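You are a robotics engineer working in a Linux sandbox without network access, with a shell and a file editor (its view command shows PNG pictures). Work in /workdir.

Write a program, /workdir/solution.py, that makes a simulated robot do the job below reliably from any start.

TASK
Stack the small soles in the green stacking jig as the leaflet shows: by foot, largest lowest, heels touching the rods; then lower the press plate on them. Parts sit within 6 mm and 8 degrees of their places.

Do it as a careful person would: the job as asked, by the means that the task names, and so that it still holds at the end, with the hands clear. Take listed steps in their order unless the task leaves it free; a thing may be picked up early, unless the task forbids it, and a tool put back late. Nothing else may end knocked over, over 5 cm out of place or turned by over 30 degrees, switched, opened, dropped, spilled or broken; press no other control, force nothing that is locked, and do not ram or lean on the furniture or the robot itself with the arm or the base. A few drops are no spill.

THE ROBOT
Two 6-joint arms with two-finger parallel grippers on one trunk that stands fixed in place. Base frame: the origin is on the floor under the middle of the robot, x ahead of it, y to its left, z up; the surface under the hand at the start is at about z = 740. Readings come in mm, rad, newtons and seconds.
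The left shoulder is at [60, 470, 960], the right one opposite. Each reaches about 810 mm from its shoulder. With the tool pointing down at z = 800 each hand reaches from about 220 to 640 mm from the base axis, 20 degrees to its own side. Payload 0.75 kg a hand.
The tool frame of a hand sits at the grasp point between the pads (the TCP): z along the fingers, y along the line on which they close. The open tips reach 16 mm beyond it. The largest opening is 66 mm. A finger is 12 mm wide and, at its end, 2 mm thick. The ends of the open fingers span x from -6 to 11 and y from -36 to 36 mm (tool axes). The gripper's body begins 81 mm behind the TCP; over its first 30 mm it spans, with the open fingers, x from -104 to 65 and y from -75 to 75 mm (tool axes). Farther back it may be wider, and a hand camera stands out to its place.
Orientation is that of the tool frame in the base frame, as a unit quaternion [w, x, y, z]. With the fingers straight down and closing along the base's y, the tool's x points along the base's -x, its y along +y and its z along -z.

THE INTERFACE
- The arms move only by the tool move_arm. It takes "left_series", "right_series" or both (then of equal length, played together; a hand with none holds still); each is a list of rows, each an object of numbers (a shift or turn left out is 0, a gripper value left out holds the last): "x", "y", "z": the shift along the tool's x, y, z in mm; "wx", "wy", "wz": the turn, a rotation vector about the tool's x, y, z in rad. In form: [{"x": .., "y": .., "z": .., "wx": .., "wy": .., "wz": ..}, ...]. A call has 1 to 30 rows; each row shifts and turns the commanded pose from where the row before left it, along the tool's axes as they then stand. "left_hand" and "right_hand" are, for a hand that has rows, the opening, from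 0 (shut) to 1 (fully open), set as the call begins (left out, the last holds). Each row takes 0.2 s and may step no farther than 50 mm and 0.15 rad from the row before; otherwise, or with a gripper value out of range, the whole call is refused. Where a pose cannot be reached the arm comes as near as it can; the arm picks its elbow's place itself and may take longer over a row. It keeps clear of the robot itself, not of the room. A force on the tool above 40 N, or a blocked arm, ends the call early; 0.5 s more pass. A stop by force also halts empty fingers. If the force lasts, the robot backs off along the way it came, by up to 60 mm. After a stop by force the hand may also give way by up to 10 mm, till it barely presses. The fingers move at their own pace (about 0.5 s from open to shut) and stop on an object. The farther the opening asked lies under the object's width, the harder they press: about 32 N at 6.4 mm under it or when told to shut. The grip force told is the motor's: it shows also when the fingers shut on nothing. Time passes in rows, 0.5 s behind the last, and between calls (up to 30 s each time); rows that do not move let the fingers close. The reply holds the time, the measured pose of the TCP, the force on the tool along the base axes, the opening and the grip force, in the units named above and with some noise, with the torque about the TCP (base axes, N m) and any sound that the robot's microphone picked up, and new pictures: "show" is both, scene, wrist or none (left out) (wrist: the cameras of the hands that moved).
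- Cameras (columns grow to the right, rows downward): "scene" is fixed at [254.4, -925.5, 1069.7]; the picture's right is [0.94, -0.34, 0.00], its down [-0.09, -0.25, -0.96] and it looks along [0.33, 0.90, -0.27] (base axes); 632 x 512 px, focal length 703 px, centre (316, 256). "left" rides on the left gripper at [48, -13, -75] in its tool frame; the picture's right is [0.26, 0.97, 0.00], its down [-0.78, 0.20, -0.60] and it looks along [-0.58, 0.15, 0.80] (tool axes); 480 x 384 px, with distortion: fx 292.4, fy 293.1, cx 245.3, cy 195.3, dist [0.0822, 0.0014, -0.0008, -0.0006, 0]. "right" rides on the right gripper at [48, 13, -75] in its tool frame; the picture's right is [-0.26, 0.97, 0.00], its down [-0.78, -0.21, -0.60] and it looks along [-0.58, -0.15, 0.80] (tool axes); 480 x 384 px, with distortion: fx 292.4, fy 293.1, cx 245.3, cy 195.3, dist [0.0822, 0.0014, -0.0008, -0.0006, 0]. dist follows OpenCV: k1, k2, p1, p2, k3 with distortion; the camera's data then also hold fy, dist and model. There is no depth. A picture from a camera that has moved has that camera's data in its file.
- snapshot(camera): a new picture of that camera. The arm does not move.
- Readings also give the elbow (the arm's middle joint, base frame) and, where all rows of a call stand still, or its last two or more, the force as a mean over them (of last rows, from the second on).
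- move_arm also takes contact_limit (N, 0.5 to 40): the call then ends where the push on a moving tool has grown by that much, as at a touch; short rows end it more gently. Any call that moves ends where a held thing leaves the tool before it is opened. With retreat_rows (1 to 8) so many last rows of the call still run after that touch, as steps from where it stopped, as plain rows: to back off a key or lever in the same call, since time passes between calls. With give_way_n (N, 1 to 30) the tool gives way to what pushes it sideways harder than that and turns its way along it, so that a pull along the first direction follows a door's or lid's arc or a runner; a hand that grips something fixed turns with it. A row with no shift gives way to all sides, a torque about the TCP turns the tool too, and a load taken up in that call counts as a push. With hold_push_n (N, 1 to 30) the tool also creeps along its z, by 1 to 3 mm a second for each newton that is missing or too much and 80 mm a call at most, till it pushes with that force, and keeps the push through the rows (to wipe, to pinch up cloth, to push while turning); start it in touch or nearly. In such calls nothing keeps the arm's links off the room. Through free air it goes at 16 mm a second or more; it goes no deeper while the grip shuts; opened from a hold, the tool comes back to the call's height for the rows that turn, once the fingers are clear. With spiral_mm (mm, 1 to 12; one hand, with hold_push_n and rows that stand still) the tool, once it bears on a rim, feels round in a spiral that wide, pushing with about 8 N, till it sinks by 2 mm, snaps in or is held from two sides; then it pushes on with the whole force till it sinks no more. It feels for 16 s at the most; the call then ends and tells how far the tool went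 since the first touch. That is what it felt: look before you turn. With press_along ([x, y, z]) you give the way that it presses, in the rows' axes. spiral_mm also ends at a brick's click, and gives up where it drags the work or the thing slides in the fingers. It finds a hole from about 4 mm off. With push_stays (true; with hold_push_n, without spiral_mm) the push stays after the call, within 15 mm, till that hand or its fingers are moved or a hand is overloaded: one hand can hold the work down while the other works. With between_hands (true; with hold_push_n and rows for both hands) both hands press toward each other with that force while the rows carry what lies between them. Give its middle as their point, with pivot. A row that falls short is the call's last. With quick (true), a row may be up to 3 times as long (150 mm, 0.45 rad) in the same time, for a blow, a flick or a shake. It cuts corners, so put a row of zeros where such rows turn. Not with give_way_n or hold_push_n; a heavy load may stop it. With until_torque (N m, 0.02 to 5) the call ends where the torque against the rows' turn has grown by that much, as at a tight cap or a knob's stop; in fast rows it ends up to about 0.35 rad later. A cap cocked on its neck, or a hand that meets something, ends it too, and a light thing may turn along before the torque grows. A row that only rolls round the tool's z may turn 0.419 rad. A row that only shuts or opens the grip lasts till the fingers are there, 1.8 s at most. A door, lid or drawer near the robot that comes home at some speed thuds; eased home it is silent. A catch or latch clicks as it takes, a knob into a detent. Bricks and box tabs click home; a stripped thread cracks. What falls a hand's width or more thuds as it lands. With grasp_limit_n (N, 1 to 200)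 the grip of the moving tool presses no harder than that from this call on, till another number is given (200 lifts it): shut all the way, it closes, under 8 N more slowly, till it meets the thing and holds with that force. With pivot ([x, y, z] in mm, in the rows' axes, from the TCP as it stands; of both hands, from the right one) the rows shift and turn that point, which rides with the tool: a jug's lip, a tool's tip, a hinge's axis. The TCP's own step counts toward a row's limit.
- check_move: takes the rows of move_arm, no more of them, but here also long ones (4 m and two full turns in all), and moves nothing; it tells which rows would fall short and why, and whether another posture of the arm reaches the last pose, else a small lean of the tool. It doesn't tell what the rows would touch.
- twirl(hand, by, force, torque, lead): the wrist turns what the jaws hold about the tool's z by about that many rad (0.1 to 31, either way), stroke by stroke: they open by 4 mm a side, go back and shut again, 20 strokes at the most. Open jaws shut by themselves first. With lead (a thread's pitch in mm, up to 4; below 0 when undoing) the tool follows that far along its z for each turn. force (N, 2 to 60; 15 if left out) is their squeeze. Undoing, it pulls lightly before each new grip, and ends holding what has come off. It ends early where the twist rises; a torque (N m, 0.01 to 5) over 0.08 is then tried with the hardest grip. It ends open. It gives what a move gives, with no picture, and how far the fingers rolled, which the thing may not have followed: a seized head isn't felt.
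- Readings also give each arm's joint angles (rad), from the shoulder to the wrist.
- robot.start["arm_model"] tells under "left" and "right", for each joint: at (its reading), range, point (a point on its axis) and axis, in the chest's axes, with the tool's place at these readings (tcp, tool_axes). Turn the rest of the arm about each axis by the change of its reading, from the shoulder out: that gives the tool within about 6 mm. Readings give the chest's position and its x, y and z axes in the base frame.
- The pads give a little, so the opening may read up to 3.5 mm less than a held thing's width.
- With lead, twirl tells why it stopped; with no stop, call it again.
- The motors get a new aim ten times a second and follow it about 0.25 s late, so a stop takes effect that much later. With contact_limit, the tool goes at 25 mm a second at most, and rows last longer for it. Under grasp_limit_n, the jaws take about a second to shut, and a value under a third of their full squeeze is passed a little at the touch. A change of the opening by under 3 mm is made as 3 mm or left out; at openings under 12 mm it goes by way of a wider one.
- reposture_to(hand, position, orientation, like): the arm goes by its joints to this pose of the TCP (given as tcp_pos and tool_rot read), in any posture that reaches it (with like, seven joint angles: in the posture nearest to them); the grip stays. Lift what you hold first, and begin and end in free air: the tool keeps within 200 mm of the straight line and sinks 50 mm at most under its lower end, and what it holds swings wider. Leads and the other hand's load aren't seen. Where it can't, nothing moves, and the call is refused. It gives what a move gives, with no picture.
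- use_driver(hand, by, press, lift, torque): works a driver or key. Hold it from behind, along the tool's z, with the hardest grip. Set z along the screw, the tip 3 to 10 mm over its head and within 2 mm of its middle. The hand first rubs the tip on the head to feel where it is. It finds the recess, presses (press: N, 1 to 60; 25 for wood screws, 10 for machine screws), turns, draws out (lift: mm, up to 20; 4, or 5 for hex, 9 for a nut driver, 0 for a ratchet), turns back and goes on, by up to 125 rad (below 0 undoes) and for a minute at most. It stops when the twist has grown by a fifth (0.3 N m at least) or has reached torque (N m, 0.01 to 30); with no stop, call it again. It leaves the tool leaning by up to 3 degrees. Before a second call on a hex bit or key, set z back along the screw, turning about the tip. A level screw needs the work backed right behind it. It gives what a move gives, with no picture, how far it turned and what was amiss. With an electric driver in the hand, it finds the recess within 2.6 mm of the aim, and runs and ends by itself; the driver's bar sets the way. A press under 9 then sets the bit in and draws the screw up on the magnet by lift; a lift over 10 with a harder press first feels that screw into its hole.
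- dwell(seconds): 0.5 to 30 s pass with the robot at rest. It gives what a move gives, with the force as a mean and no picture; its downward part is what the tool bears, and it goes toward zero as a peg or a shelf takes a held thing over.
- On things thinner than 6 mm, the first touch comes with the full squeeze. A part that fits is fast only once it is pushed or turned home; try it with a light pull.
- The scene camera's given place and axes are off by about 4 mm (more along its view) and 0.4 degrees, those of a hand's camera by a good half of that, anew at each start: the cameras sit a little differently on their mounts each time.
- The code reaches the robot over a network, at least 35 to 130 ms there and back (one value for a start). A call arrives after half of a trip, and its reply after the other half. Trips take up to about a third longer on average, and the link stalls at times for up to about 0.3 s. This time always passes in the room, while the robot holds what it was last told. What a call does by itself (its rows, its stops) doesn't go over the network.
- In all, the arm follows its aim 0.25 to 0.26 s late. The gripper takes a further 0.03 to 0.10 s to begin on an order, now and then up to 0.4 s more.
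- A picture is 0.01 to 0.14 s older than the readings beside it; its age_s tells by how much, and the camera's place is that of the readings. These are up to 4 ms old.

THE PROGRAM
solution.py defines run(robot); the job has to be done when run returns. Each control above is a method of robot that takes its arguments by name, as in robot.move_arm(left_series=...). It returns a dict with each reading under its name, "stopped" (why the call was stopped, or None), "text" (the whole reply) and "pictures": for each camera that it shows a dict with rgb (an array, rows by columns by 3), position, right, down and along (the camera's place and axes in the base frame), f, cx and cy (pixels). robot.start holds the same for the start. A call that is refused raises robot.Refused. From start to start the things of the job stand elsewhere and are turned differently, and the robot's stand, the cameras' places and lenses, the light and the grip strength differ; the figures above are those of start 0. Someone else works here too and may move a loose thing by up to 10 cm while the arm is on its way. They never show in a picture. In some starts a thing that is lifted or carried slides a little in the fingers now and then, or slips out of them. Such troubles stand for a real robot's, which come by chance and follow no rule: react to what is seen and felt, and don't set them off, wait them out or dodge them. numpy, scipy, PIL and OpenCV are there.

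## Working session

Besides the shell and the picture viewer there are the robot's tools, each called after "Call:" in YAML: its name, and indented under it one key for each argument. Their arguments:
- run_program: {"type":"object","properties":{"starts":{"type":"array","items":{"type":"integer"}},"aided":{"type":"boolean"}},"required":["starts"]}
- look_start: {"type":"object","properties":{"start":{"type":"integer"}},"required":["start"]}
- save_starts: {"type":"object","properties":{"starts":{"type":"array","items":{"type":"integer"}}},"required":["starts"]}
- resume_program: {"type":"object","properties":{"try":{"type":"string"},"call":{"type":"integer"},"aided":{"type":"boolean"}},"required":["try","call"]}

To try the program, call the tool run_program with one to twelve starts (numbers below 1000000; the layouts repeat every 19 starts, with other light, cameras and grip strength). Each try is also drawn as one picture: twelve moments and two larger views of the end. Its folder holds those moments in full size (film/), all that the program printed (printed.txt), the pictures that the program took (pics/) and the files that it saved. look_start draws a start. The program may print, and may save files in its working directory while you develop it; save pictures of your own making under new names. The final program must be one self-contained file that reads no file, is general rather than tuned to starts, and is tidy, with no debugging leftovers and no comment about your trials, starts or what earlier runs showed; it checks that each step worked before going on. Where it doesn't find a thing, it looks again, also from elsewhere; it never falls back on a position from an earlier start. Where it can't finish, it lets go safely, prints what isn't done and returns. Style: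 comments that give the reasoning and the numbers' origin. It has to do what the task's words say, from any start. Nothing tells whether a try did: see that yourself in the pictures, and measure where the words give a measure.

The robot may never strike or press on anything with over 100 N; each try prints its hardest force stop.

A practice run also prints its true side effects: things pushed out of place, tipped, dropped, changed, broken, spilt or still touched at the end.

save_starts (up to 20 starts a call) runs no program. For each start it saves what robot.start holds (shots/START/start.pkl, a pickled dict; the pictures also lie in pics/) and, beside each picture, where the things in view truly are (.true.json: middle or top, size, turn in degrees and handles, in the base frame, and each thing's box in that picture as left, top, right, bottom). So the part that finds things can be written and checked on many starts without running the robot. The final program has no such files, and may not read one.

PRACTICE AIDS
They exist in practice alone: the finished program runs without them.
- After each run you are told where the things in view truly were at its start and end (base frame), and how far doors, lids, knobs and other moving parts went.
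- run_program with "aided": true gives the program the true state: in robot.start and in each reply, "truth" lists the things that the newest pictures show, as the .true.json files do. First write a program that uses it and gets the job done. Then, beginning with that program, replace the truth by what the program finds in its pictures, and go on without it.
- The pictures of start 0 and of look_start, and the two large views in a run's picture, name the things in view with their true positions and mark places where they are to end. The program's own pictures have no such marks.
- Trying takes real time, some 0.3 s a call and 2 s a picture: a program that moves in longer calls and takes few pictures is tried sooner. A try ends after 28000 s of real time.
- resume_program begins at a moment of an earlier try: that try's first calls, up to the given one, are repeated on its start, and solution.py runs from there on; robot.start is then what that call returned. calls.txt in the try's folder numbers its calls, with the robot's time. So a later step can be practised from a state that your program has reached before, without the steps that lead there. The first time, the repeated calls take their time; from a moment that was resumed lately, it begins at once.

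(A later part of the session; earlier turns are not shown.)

View /workdir/v/scenes0.png

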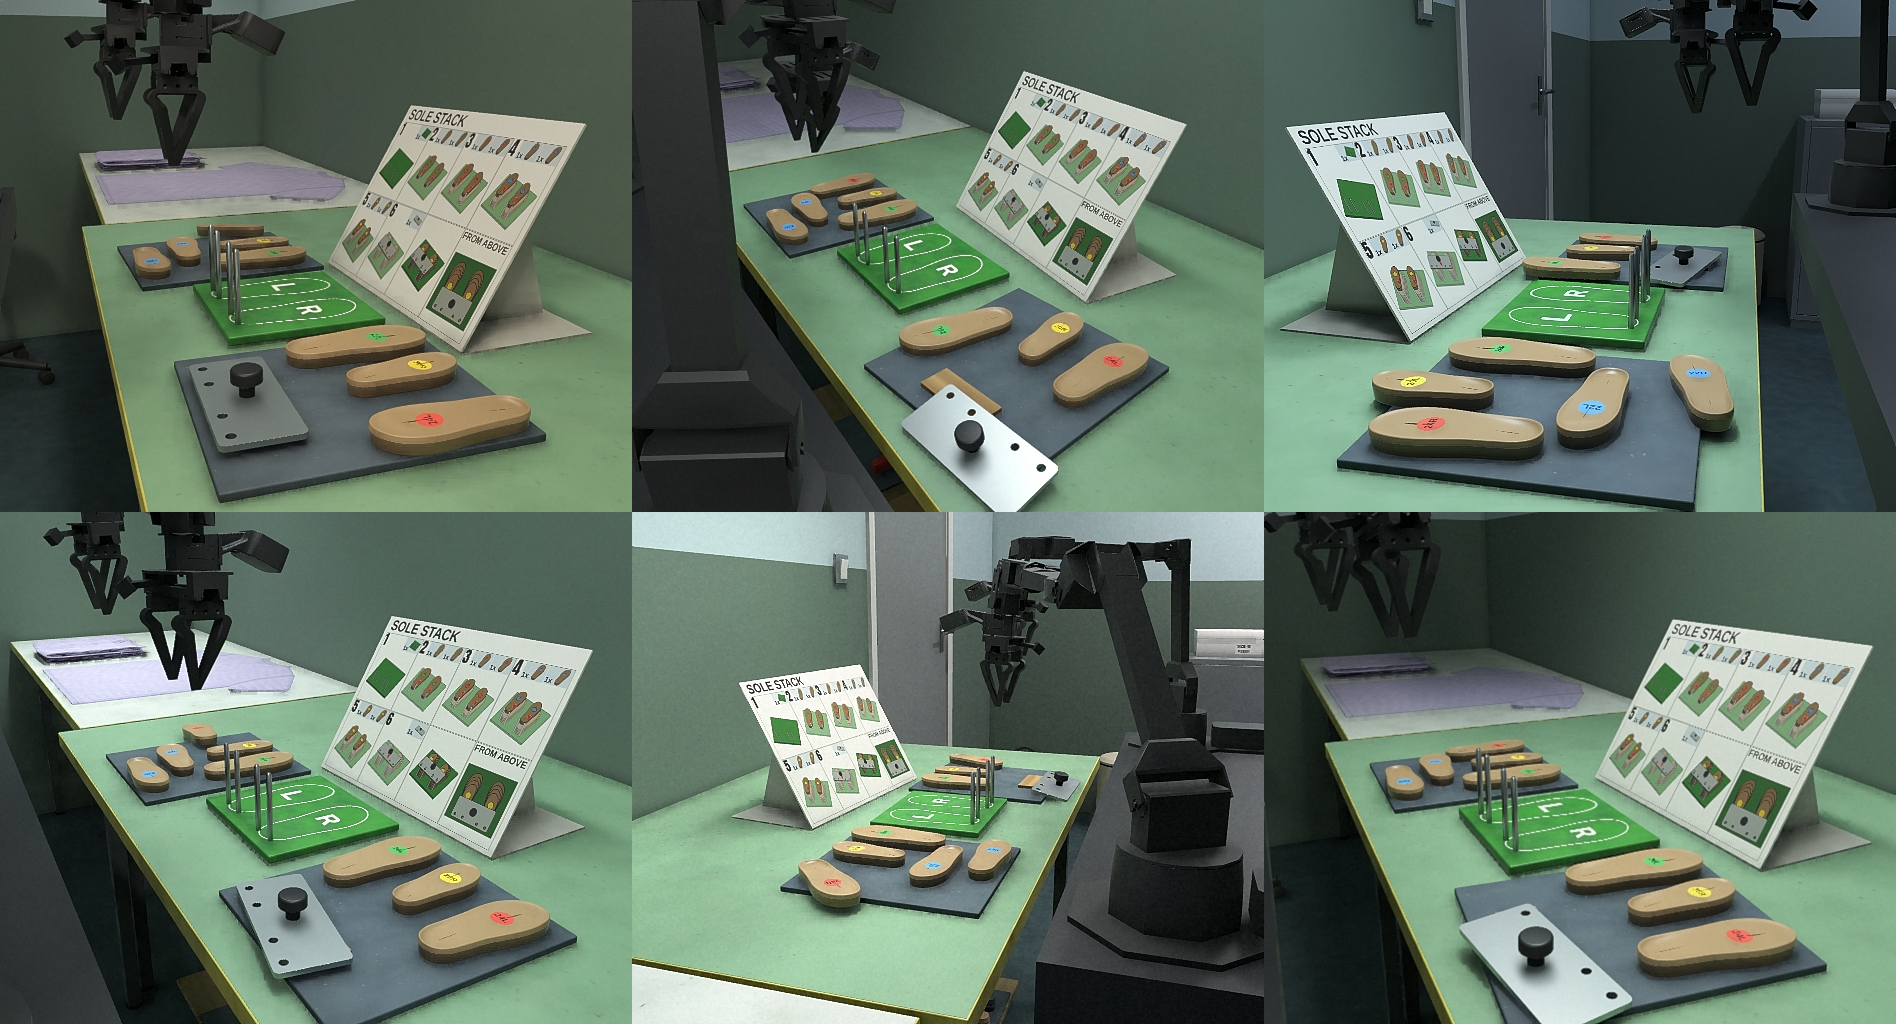

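Call:
look_start:
  start: 8

```text
time_s: 0.0
left_tcp_pos: [349.0, 230.1, 1069.1]
left_tool_rot: [-0.006, 0.002, 1.0, 0.005]
left_force: [-0.5, -0.2, 0.2]
left_ft_torque: [0.0, 0.02, -0.01]
left_opening: 65.9
left_grip_force: 0.1
left_joint angles: [0.693, 0.065, 0.0, 1.461, 0.0, 1.63, 0.689]
left_elbow: [120.9, 420.0, 1255.0]
right_tcp_pos: [340.1, -91.5, 1027.6]
right_tool_rot: [-0.005, -0.003, 1.0, -0.007]
right_force: [-0.2, -0.4, -1.4]
right_ft_torque: [0.02, 0.0, -0.01]
right_opening: 65.9
right_grip_force: 0.1
right_joint angles: [0.934, 0.414, 0.0, 1.103, 0.0, 1.642, 0.929]
right_elbow: [163.9, -329.1, 1211.1]
chest position: [0.0, -0.1, 960.0]
chest axes: [[1.0, 0.0, 0.0], [0.0, 1.0, 0.0], [0.0, 0.0, 1.0]]
pictures: runs/002_start8/pics/000_scene.png, runs/002_start8/pics/000_right.png, runs/002_start8/pics/000_left.png
```

View /workdir/v/scenes6.png

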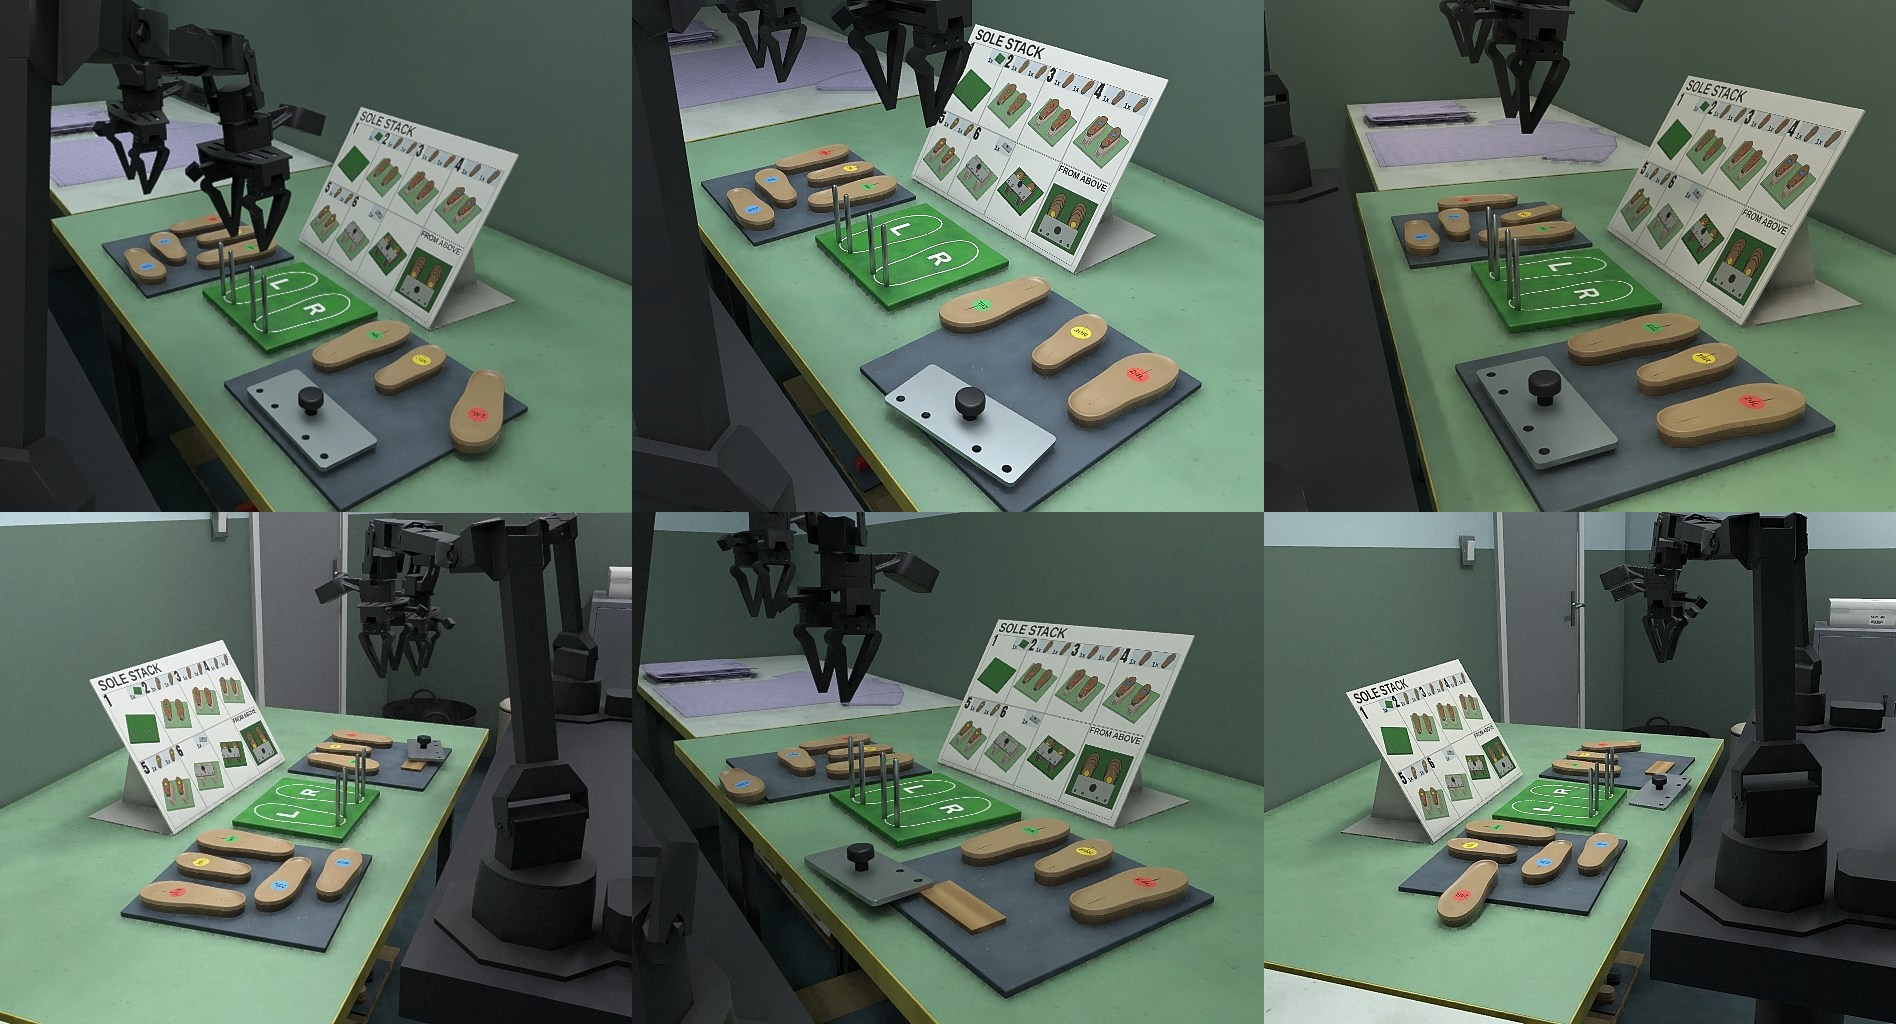

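View /workdir/v/scenes12.png

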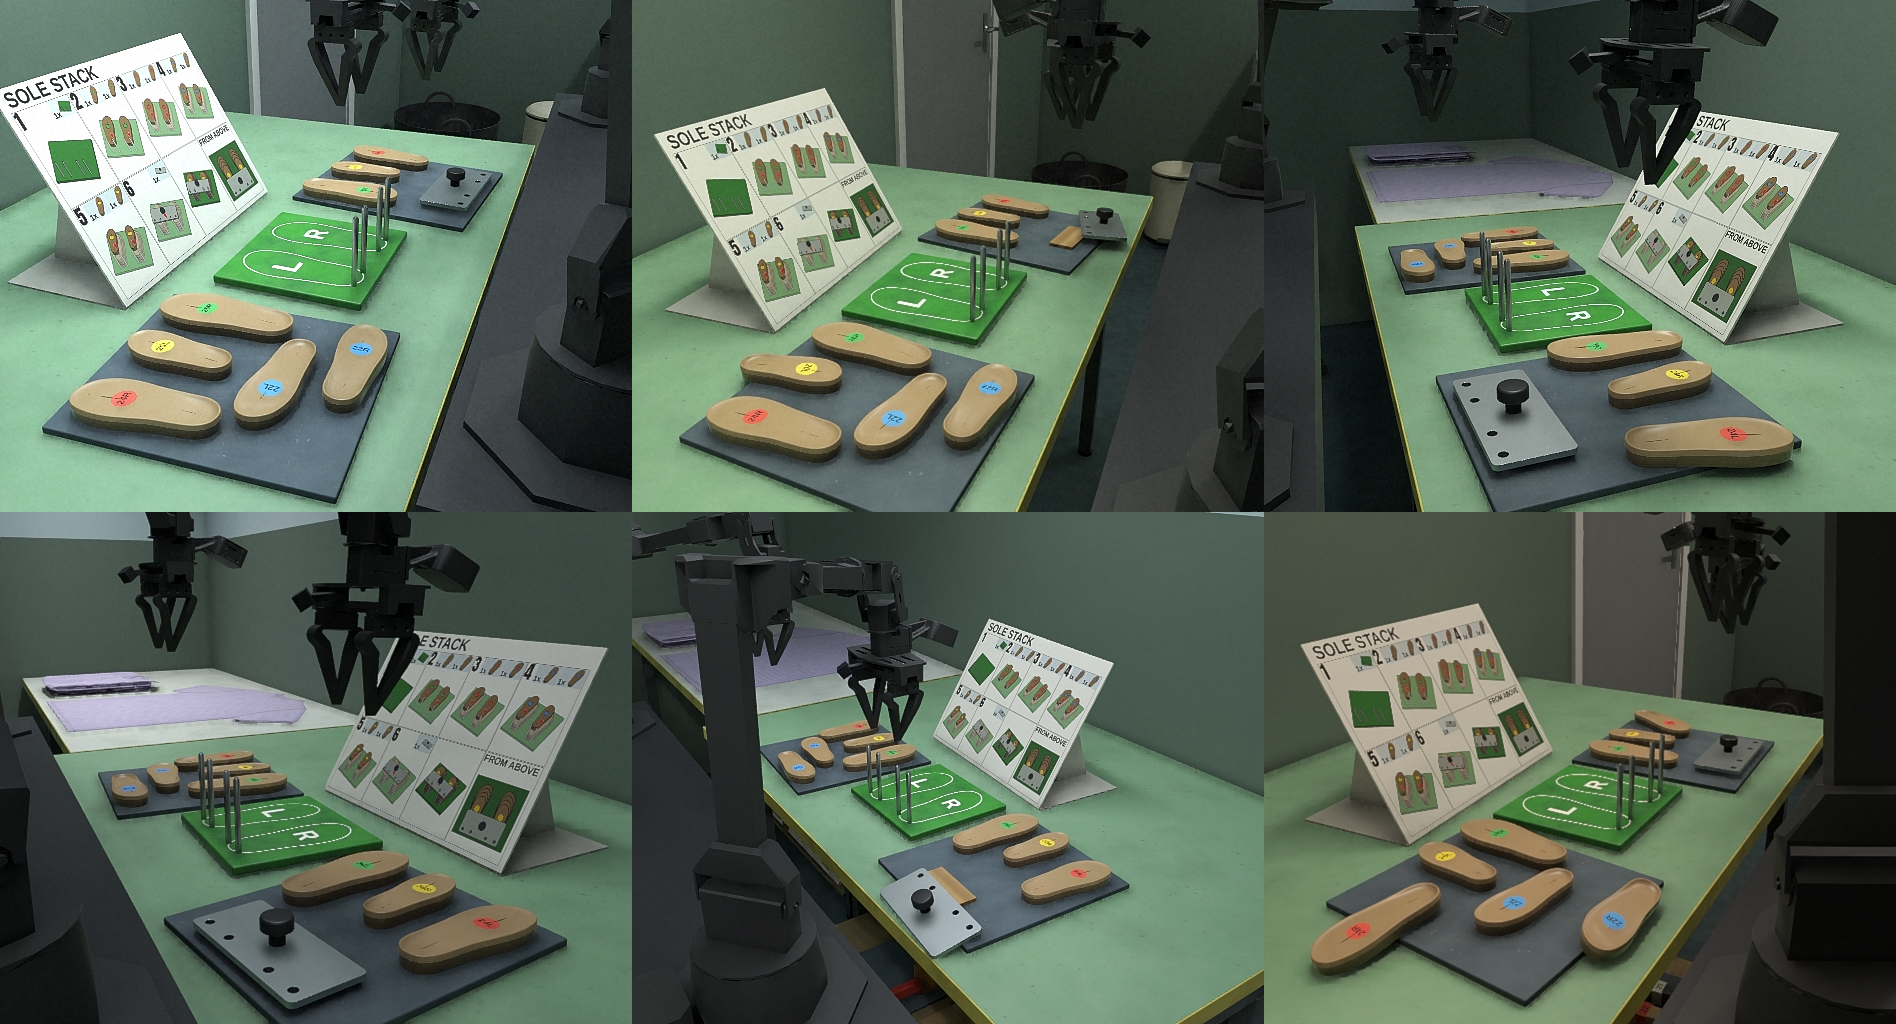

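```bash
cd /workdir; python3 -c "
from PIL import Image
a=Image.open('shots/7/pics/000_scene.png').crop((270,10,550,290)).resize((1120,1120),Image.LANCZOS)
a.save('v/leaf.png')
W=Image.new('RGB',(480*4,384*3))
for i,s in enumerate([1,8,10,12,15,17]):
    for j,c in enumerate(['right','left']):
        W.paste(Image.open(f'shots/{s}/pics/000_{c}.png'),(((i%2)*2+j)*480,(i//2)*384))
W.save('v/wr.png')
"
```

```text
(no output)
```

View /workdir/v/leaf.png

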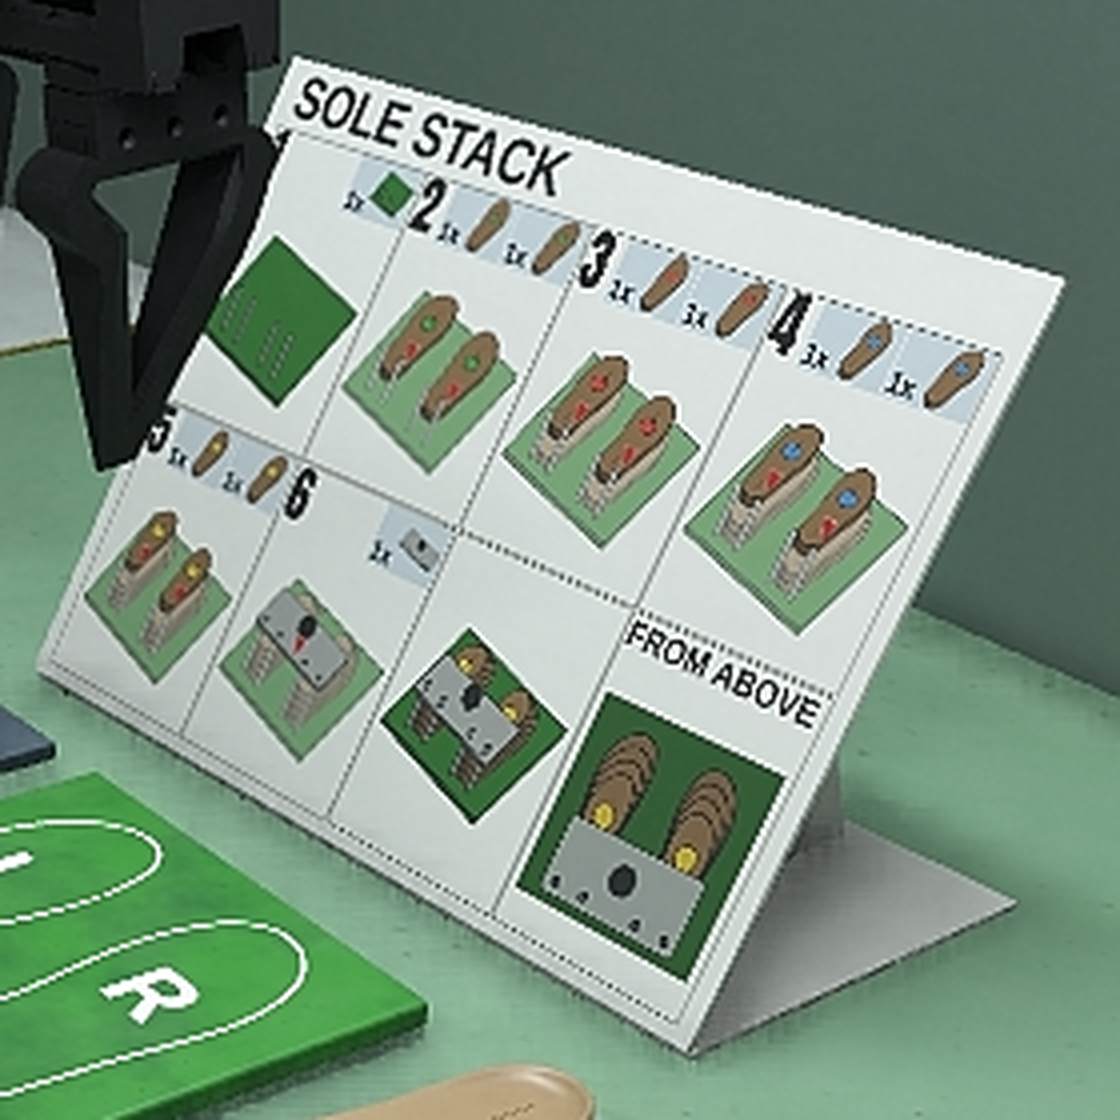

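View /workdir/v/wr.png

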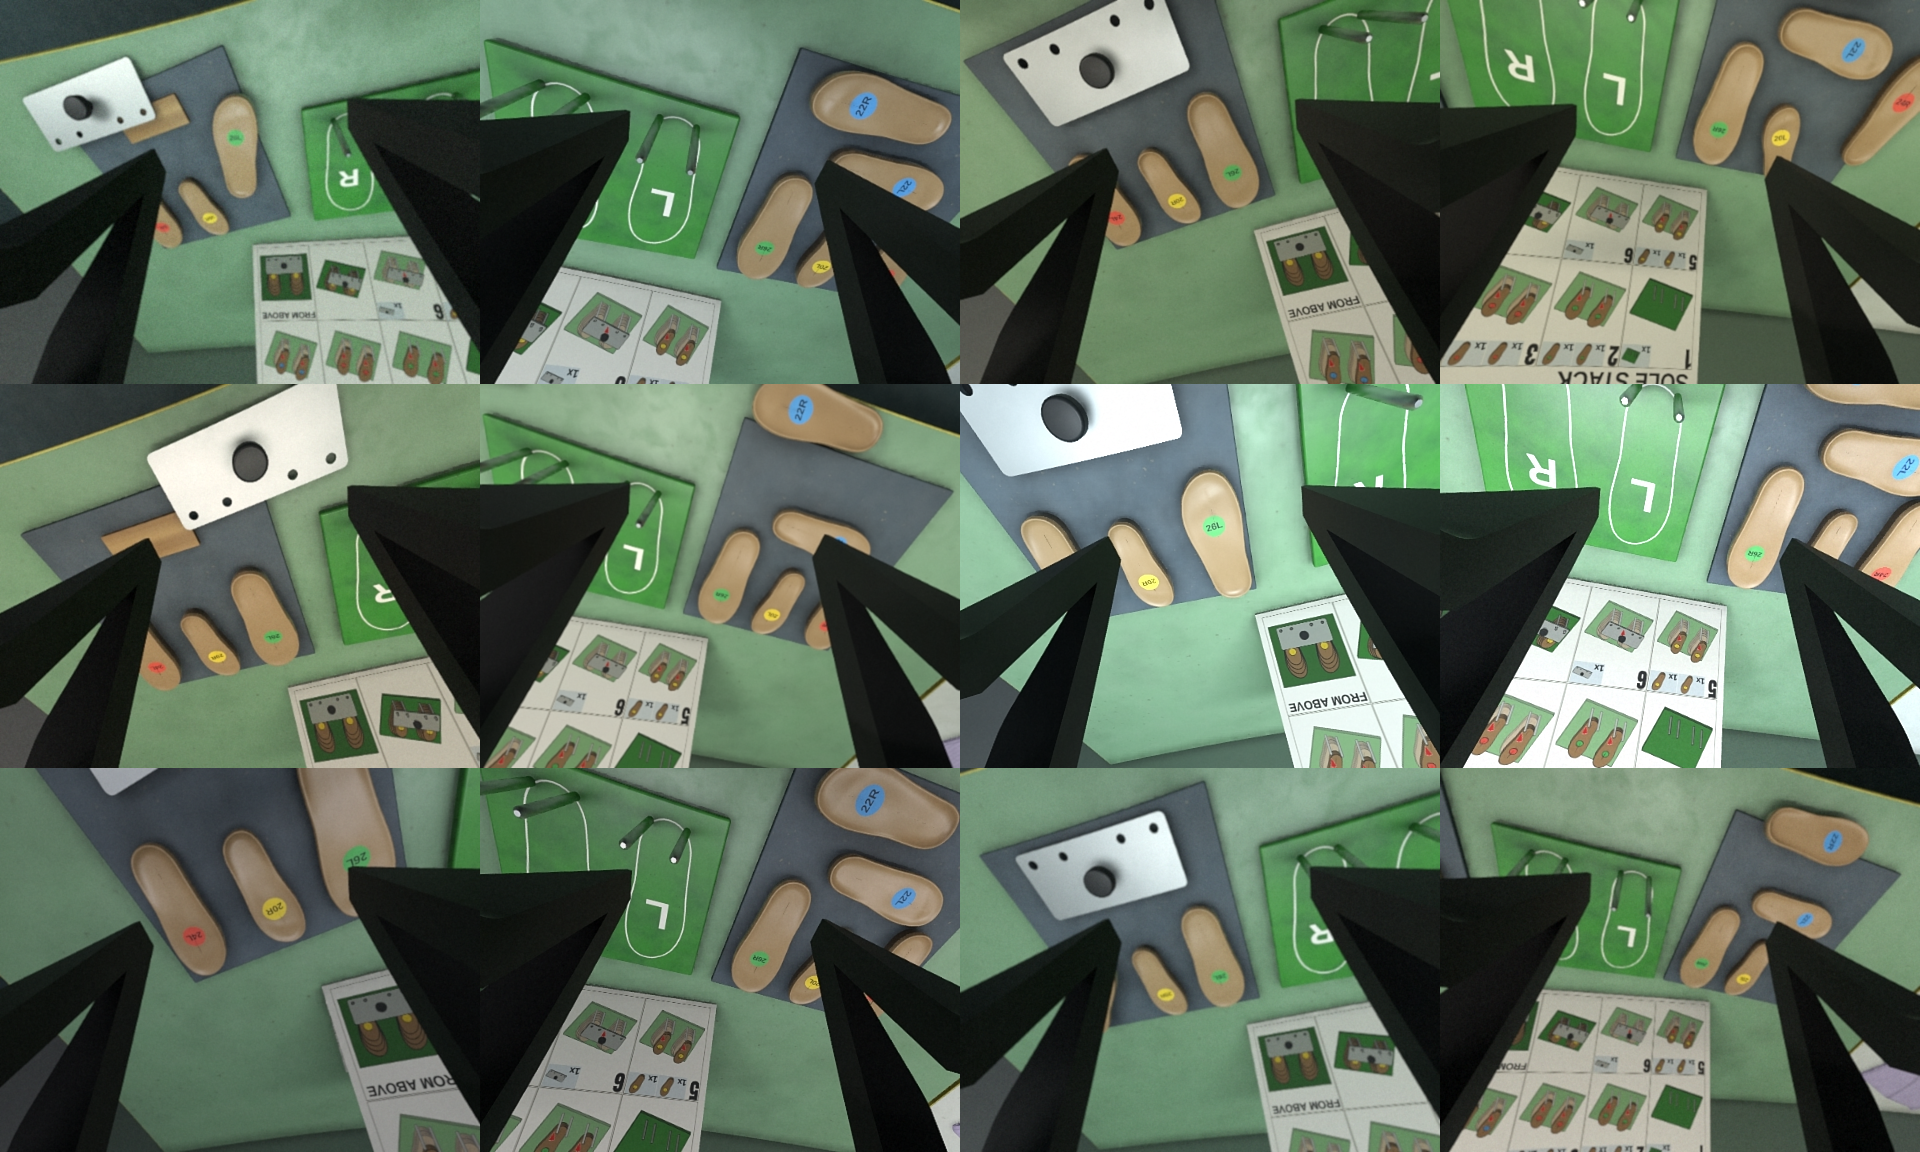

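View /workdir/runs/002_start8/pics/000_scene.png

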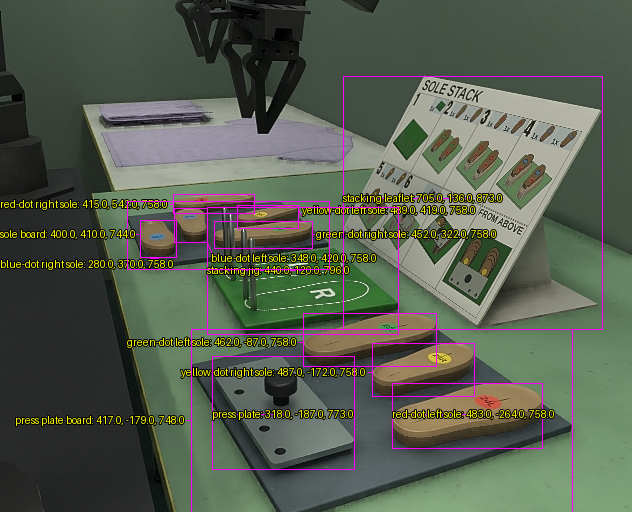

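```bash
cd /workdir; cat > /tmp/k.py <<'E'
import pickle, numpy as np
np.set_printoptions(precision=1,suppress=True,linewidth=200)
for s in range(19):
    st=pickle.load(open(f'shots/{s}/start.pkl','rb'))
    m=st['arm_model']['left']; P=np.array(m['point'])
    sc=st['pictures']['scene']
    print(s,st['chest position'],st['left_tcp_pos'],st['right_tcp_pos'],'L',np.round([np.linalg.norm(P[3]-P[1]),np.linalg.norm(P[5]-P[3]),np.linalg.norm(m['tcp']-P[5])],1),'scene',sc['position'],sc['f'],'| f',st['pictures']['left']['f'],st['pictures']['left']['cx'],st['pictures']['left']['dist'][:2].tolist(),st['pictures']['right']['f'])
E
python3 /tmp/k.py
cat > solution.py <<'E'
import numpy as np, pickle, os, time
from scipy.spatial.transform import Rotation as Ro
def pose(r,h):
    q=r[h+'_tool_rot']; T=np.eye(4); T[:3,:3]=Ro.from_quat([q[1],q[2],q[3],q[0]]).as_matrix(); T[:3,3]=r[h+'_tcp_pos']; return T
def run(robot):
    print(os.getcwd(), os.listdir('.'), [a for a in dir(robot) if not a.startswith('_')], os.cpu_count())
    r=robot.start
    def show(r,h='right'):
        print(r['time_s'],r[h+'_tcp_pos'],r[h+'_tool_rot'],r[h+'_force'],r[h+'_joint angles'],r['stopped'])
    show(r)
    r=robot.move_arm(right_series=[{}]*3); show(r); print(r['text']); print(list(r.keys()))
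    for i in range(3):
        r=robot.move_arm(right_series=[{}]); show(r)
    for i in range(6):
        r=robot.move_arm(right_series=[{'x':-1.0}]); show(r)
    for i in range(6):
        r=robot.move_arm(right_series=[{'x':1.0}]); show(r)
    for i in range(6):
        r=robot.move_arm(right_series=[{'y':1.0}]); show(r)
    for i in range(6):
        r=robot.move_arm(right_series=[{'y':-1.0}]); show(r)
    for i in range(6):
        r=robot.move_arm(right_series=[{'z':1.0}]); show(r)
    for i in range(6):
        r=robot.move_arm(right_series=[{'z':-1.0}]); show(r)
    r=robot.move_arm(right_series=[{'x':-25.0}]*4); show(r)
    r=robot.dwell(seconds=1); show(r)
    r=robot.move_arm(right_series=[{}]); show(r)
    c=robot.check_move(right_series=[{'x':-25.0}]*10); print(c)
    r=robot.snapshot(camera='right'); print(r['text'], list(r.keys()))
    r=robot.move_arm(right_series=[{'x':25.0}]*4,show='wrist'); show(r); print(r['text']); print({k:v for k,v in r['pictures']['right'].items() if k!='rgb'})
    t=time.process_time(); a=np.random.rand(500,500); 
    for i in range(20): a=a@a/500
    print('cpu',time.process_time()-t)
E
```

```text
0 [-0.1, 0.1, 959.9] [346.3, 64.6, 1016.2] [377.0, -177.6, 988.9] L [305.8 300.  199.7] scene [ 254.4 -925.5 1069.7] 703.4 | f 292.4 245.3 [0.0822, 0.0014] 292.4
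1 [0.0, 0.1, 959.9] [340.2, 91.1, 976.7] [263.1, -118.9, 1076.4] L [305.9 300.  199.7] scene [  21.8 -797.3 1258.3] 625.7 | f 292.4 245.3 [0.0822, 0.0014] 292.4
2 [-0.1, -0.0, 960.0] [277.9, 78.3, 1049.7] [359.2, -212.7, 1027.3] L [305.9 299.9 199.7] scene [ 277.2  863.8 1060.8] 691.1 | f 292.4 245.3 [0.0822, 0.0014] 292.4
3 [-0.0, 0.1, 960.2] [315.3, 159.8, 1064.2] [328.1, -128.7, 1015.6] L [305.8 300.  199.7] scene [ 106.8 -785.9 1152.7] 655.6 | f 292.4 245.3 [0.0822, 0.0014] 292.4
4 [0.1, 0.0, 960.2] [349.7, 39.1, 1002.7] [388.8, -267.5, 1056.4] L [305.8 300.1 199.7] scene [  79.4 1179.7 1153.9] 703.4 | f 292.4 245.3 [0.0822, 0.0014] 292.4
5 [0.0, -0.1, 960.1] [276.9, 82.1, 1068.9] [307.5, -172.6, 1057.3] L [305.8 300.  199.7] scene [ 187.5 -824.8 1104.5] 702.3 | f 292.4 245.3 [0.0822, 0.0014] 292.4
6 [0.1, 0.1, 959.9] [338.2, 99.6, 981.1] [382.5, -163.3, 976.2] L [305.9 300.  199.7] scene [  72.3 -782.5 1255.6] 627.4 | f 292.4 245.3 [0.0822, 0.0014] 292.4
7 [0.2, 0.2, 959.9] [337.7, 101.5, 1043.0] [348.3, -230.2, 1079.4] L [305.9 299.9 199.7] scene [  30.1 -746.6 1281.7] 677.4 | f 292.4 245.3 [0.0822, 0.0014] 292.4
8 [0.0, -0.1, 960.0] [349.0, 230.1, 1069.1] [340.1, -91.5, 1027.6] L [305.9 300.  199.7] scene [ 146.1 -752.1 1134.4] 703.4 | f 292.4 245.3 [0.0822, 0.0014] 292.4
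9 [0.0, 0.1, 960.0] [332.6, 118.0, 1041.1] [332.5, -117.2, 995.7] L [305.9 300.  199.7] scene [  35.9 1200.8 1275.2] 703.4 | f 292.4 245.3 [0.0822, 0.0014] 292.4
10 [0.0, -0.2, 960.0] [362.3, 206.3, 1043.3] [340.6, -89.5, 976.2] L [305.8 299.9 199.7] scene [  75.5 -726.5 1087.2] 639.4 | f 292.4 245.3 [0.0822, 0.0014] 292.4
11 [-0.1, -0.1, 960.0] [264.0, 119.0, 1076.4] [321.4, -145.0, 1040.5] L [305.9 299.9 199.8] scene [  40.  1274.4 1229.6] 703.4 | f 292.4 245.3 [0.0822, 0.0014] 292.4
12 [0.1, 0.0, 960.0] [367.3, 198.4, 1016.6] [340.2, -91.0, 983.2] L [305.9 300.  199.7] scene [ 110.9  950.5 1211.3] 703.4 | f 292.4 245.3 [0.0822, 0.0014] 292.4
13 [0.0, -0.0, 960.3] [281.2, 63.9, 1048.0] [364.5, -201.0, 1007.1] L [305.8 300.  199.7] scene [ 139.1  810.1 1179.7] 632.2 | f 292.4 245.3 [0.0822, 0.0014] 292.4
14 [-0.0, 0.0, 960.2] [346.4, 64.9, 1028.9] [468.1, -371.4, 1013.5] L [305.9 300.  199.7] scene [ 205.7 -938.2 1106.3] 703.4 | f 292.4 245.3 [0.0822, 0.0014] 292.4
15 [0.1, -0.1, 959.9] [328.6, 129.4, 1006.8] [402.4, -268.7, 980.8] L [305.8 300.  199.7] scene [  86.2 -838.1 1078.2] 703.4 | f 292.4 245.3 [0.0822, 0.0014] 292.4
16 [0.2, -0.1, 960.0] [284.8, 47.4, 1056.5] [345.1, -235.0, 1009.6] L [305.8 300.  199.7] scene [  -93.6 -1051.5  1364.9] 703.4 | f 292.4 245.3 [0.0822, 0.0014] 292.4
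17 [-0.0, 0.0, 960.0] [276.5, 82.7, 1070.6] [329.9, -125.1, 1020.5] L [305.8 300.  199.7] scene [  34.9  893.1 1188.3] 703.4 | f 292.4 245.3 [0.0822, 0.0014] 292.4
18 [0.0, -0.2, 960.0] [270.7, 101.9, 1071.6] [351.6, -225.4, 1076.1] L [305.9 300.  199.8] scene [  79.1  809.3 1163.4] 668.9 | f 292.4 245.3 [0.0822, 0.0014] 292.4
```

Call:
run_program:
  starts: [0]
  aided: true

```text
start 0: the program ran to its end; ended at 40 s after 46 calls; force stops 0; side effects: none; picture: runs/003_start0/film.png
truly, at the start (base frame, mm): red-dot right sole middle [570.0, 400.0, 758.0], turned 36.0 degrees; yellow-dot left sole middle [578.0, 261.0, 758.0], turned -91.0 degrees; green-dot right sole middle [564.0, 173.0, 758.0], turned -89.0 degrees; blue-dot left sole middle [456.0, 266.0, 758.0], turned -1.0 degrees; green-dot left sole middle [564.0, -233.0, 758.0], turned -90.0 degrees; yellow-dot right sole middle [579.0, -321.0, 758.0], turned -87.0 degrees; red-dot left sole middle [573.0, -429.0, 758.0], turned 89.0 degrees; blue-dot right sole middle [390.0, 212.0, 758.0], turned -178.0 degrees; press plate middle [409.0, -315.0, 773.0], turned -92.0 degrees; press plate board middle [509.0, -319.0, 748.0], turned -92.0 degrees; stacking jig middle [540.0, -30.0, 796.0], turned -90.0 degrees; sole board middle [508.0, 258.0, 744.0], turned -87.0 degrees; stacking leaflet middle [780.0, -51.0, 873.0], turned -89.0 degrees
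truly, at the end (base frame, mm): red-dot right sole middle [570.0, 400.0, 758.0], turned 36.0 degrees; yellow-dot left sole middle [578.0, 261.0, 758.0], turned -91.0 degrees; green-dot right sole middle [564.0, 173.0, 758.0], turned -89.0 degrees; blue-dot left sole middle [456.0, 266.0, 758.0], turned -1.0 degrees; green-dot left sole middle [564.0, -233.0, 758.0], turned -90.0 degrees; yellow-dot right sole middle [579.0, -321.0, 758.0], turned -87.0 degrees; red-dot left sole middle [573.0, -429.0, 758.0], turned 89.0 degrees; blue-dot right sole middle [390.0, 212.0, 758.0], turned -178.0 degrees; press plate middle [409.0, -315.0, 773.0], turned -92.0 degrees; press plate board middle [509.0, -319.0, 748.0], turned -92.0 degrees; stacking jig middle [540.0, -30.0, 796.0], turned -90.0 degrees; sole board middle [508.0, 258.0, 744.0], turned -87.0 degrees; stacking leaflet middle [780.0, -51.0, 873.0], turned -89.0 degrees
 768.0]}, {'name': 'yellow-dot right sole', 'centre': [579.0, -321.0, 758.0], 'size': [49.0, 129.0, 19.0], 'yaw': -87.0, 'tilt': 0, 'foot_top_z': [749.0, 768.0]}, {'name': 'red-dot left sole', 'centre': [573.0, -429.0, 758.0], 'size': [59.0, 155.0, 19.0], 'yaw': 89.0, 'tilt': 0, 'foot_top_z': [749.0, 768.0]}, {'name': 'blue-dot right sole', 'centre': [390.0, 212.0, 758.0], 'size': [54.0, 142.0, 19.0], 'yaw': -178.0, 'tilt': 0, 'foot_top_z': [749.0, 768.0]}, {'name': 'press plate', 'centre': [409.0, -315.0, 773.0], 'size': [176.0, 80.0, 34.0], 'yaw': -92.0, 'tilt': 0, 'foot_top_z': [756.0, 790.0]}, {'name': 'press plate board', 'centre': [509.0, -319.0, 748.0], 'size': [270.0, 300.0, 16.0], 'yaw': -92.0, 'tilt': 0, 'foot_top_z': [740.0, 756.0]}, {'name': 'stacking jig', 'centre': [540.0, -30.0, 796.0], 'size': [230.0, 210.0, 112.0], 'yaw': -90.0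, 'tilt': 0, 'foot_top_z': [740.0, 852.0]}, {'name': 'stacking leaflet', 'centre': [780.0, -51.0, 873.0], 'size': [420.0, 193.0, 265.0], 'yaw': -89.0, 'tilt': 0, 'foot_top_z': [740.0, 1005.0]}, {'name': 'sole board', 'centre': [508.0, 258.0, 744.0], 'size': [270.0, 300.0, 9.0], 'yaw': -87.0, 'tilt': 0, 'foot_top_z': [740.0, 749.0]}], 'pictures': {}}
taken ['stopped', 'text', 'taken', 'truth', 'pictures']
39.8 [378.3, -177.5, 984.2] [-0.011, -0.003, 1.0, -0.01] [4.3, 2.9, 0.6] [0.744, 0.288, 0.0, 1.44, 0.002, 1.445, 0.735] None
time_s: 39.8
left_tcp_pos: [346.6, 64.6, 1016.2]
left_tool_rot: [-0.007, 0.002, 1.0, 0.005]
left_force: [0.7, 1.2, -0.1]
left_ft_torque: [0.02, -0.02, -0.03]
left_opening: 66.0
left_grip_force: 0.1
left_joint angles: [0.953, 0.522, 0.0, 0.965, 0.005, 1.674, 0.949]
left_elbow: [176.0, 306.0, 1189.9]
right_tcp_pos: [378.3, -177.5, 984.2]
right_tool_rot: [-0.011, -0.003, 1.0, -0.01]
right_force: [4.3, 2.9, 0.6]
right_ft_torque: [-0.04, 0.07, 0.04]
right_opening: 66.0
right_grip_force: 0.0
right_joint angles: [0.744, 0.288, 0.0, 1.44, 0.002, 1.445, 0.735]
right_elbow: [165.0, -374.0, 1231.1]
right joints allow a turn about the tool's z of: [2.269, -3.665]
chest position: [-0.1, 0.1, 959.9]
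chest axes: [[1.0, 0.0, 0.0], [0.0, 1.0, 0.0], [0.0, 0.0, 1.0]]
{'position': array([ 331.8, -163.9, 1060.5]), 'right': array([ 0.2487,  0.9683, -0.0228]), 'down': array([ 0.7913, -0.1896,  0.5813]), 'along': array([ 0.5585, -0.1626, -0.8133]), 'f': 292.4, 'cx': 245.3, 'cy': 195.3, 'fy': 293.1, 'dist': array([ 0.0822,  0.0014, -0.0008, -0.0006,  0.    ]), 'model': 'radial', 'age_s': 0.039}
cpu 0.08364949799999999
```

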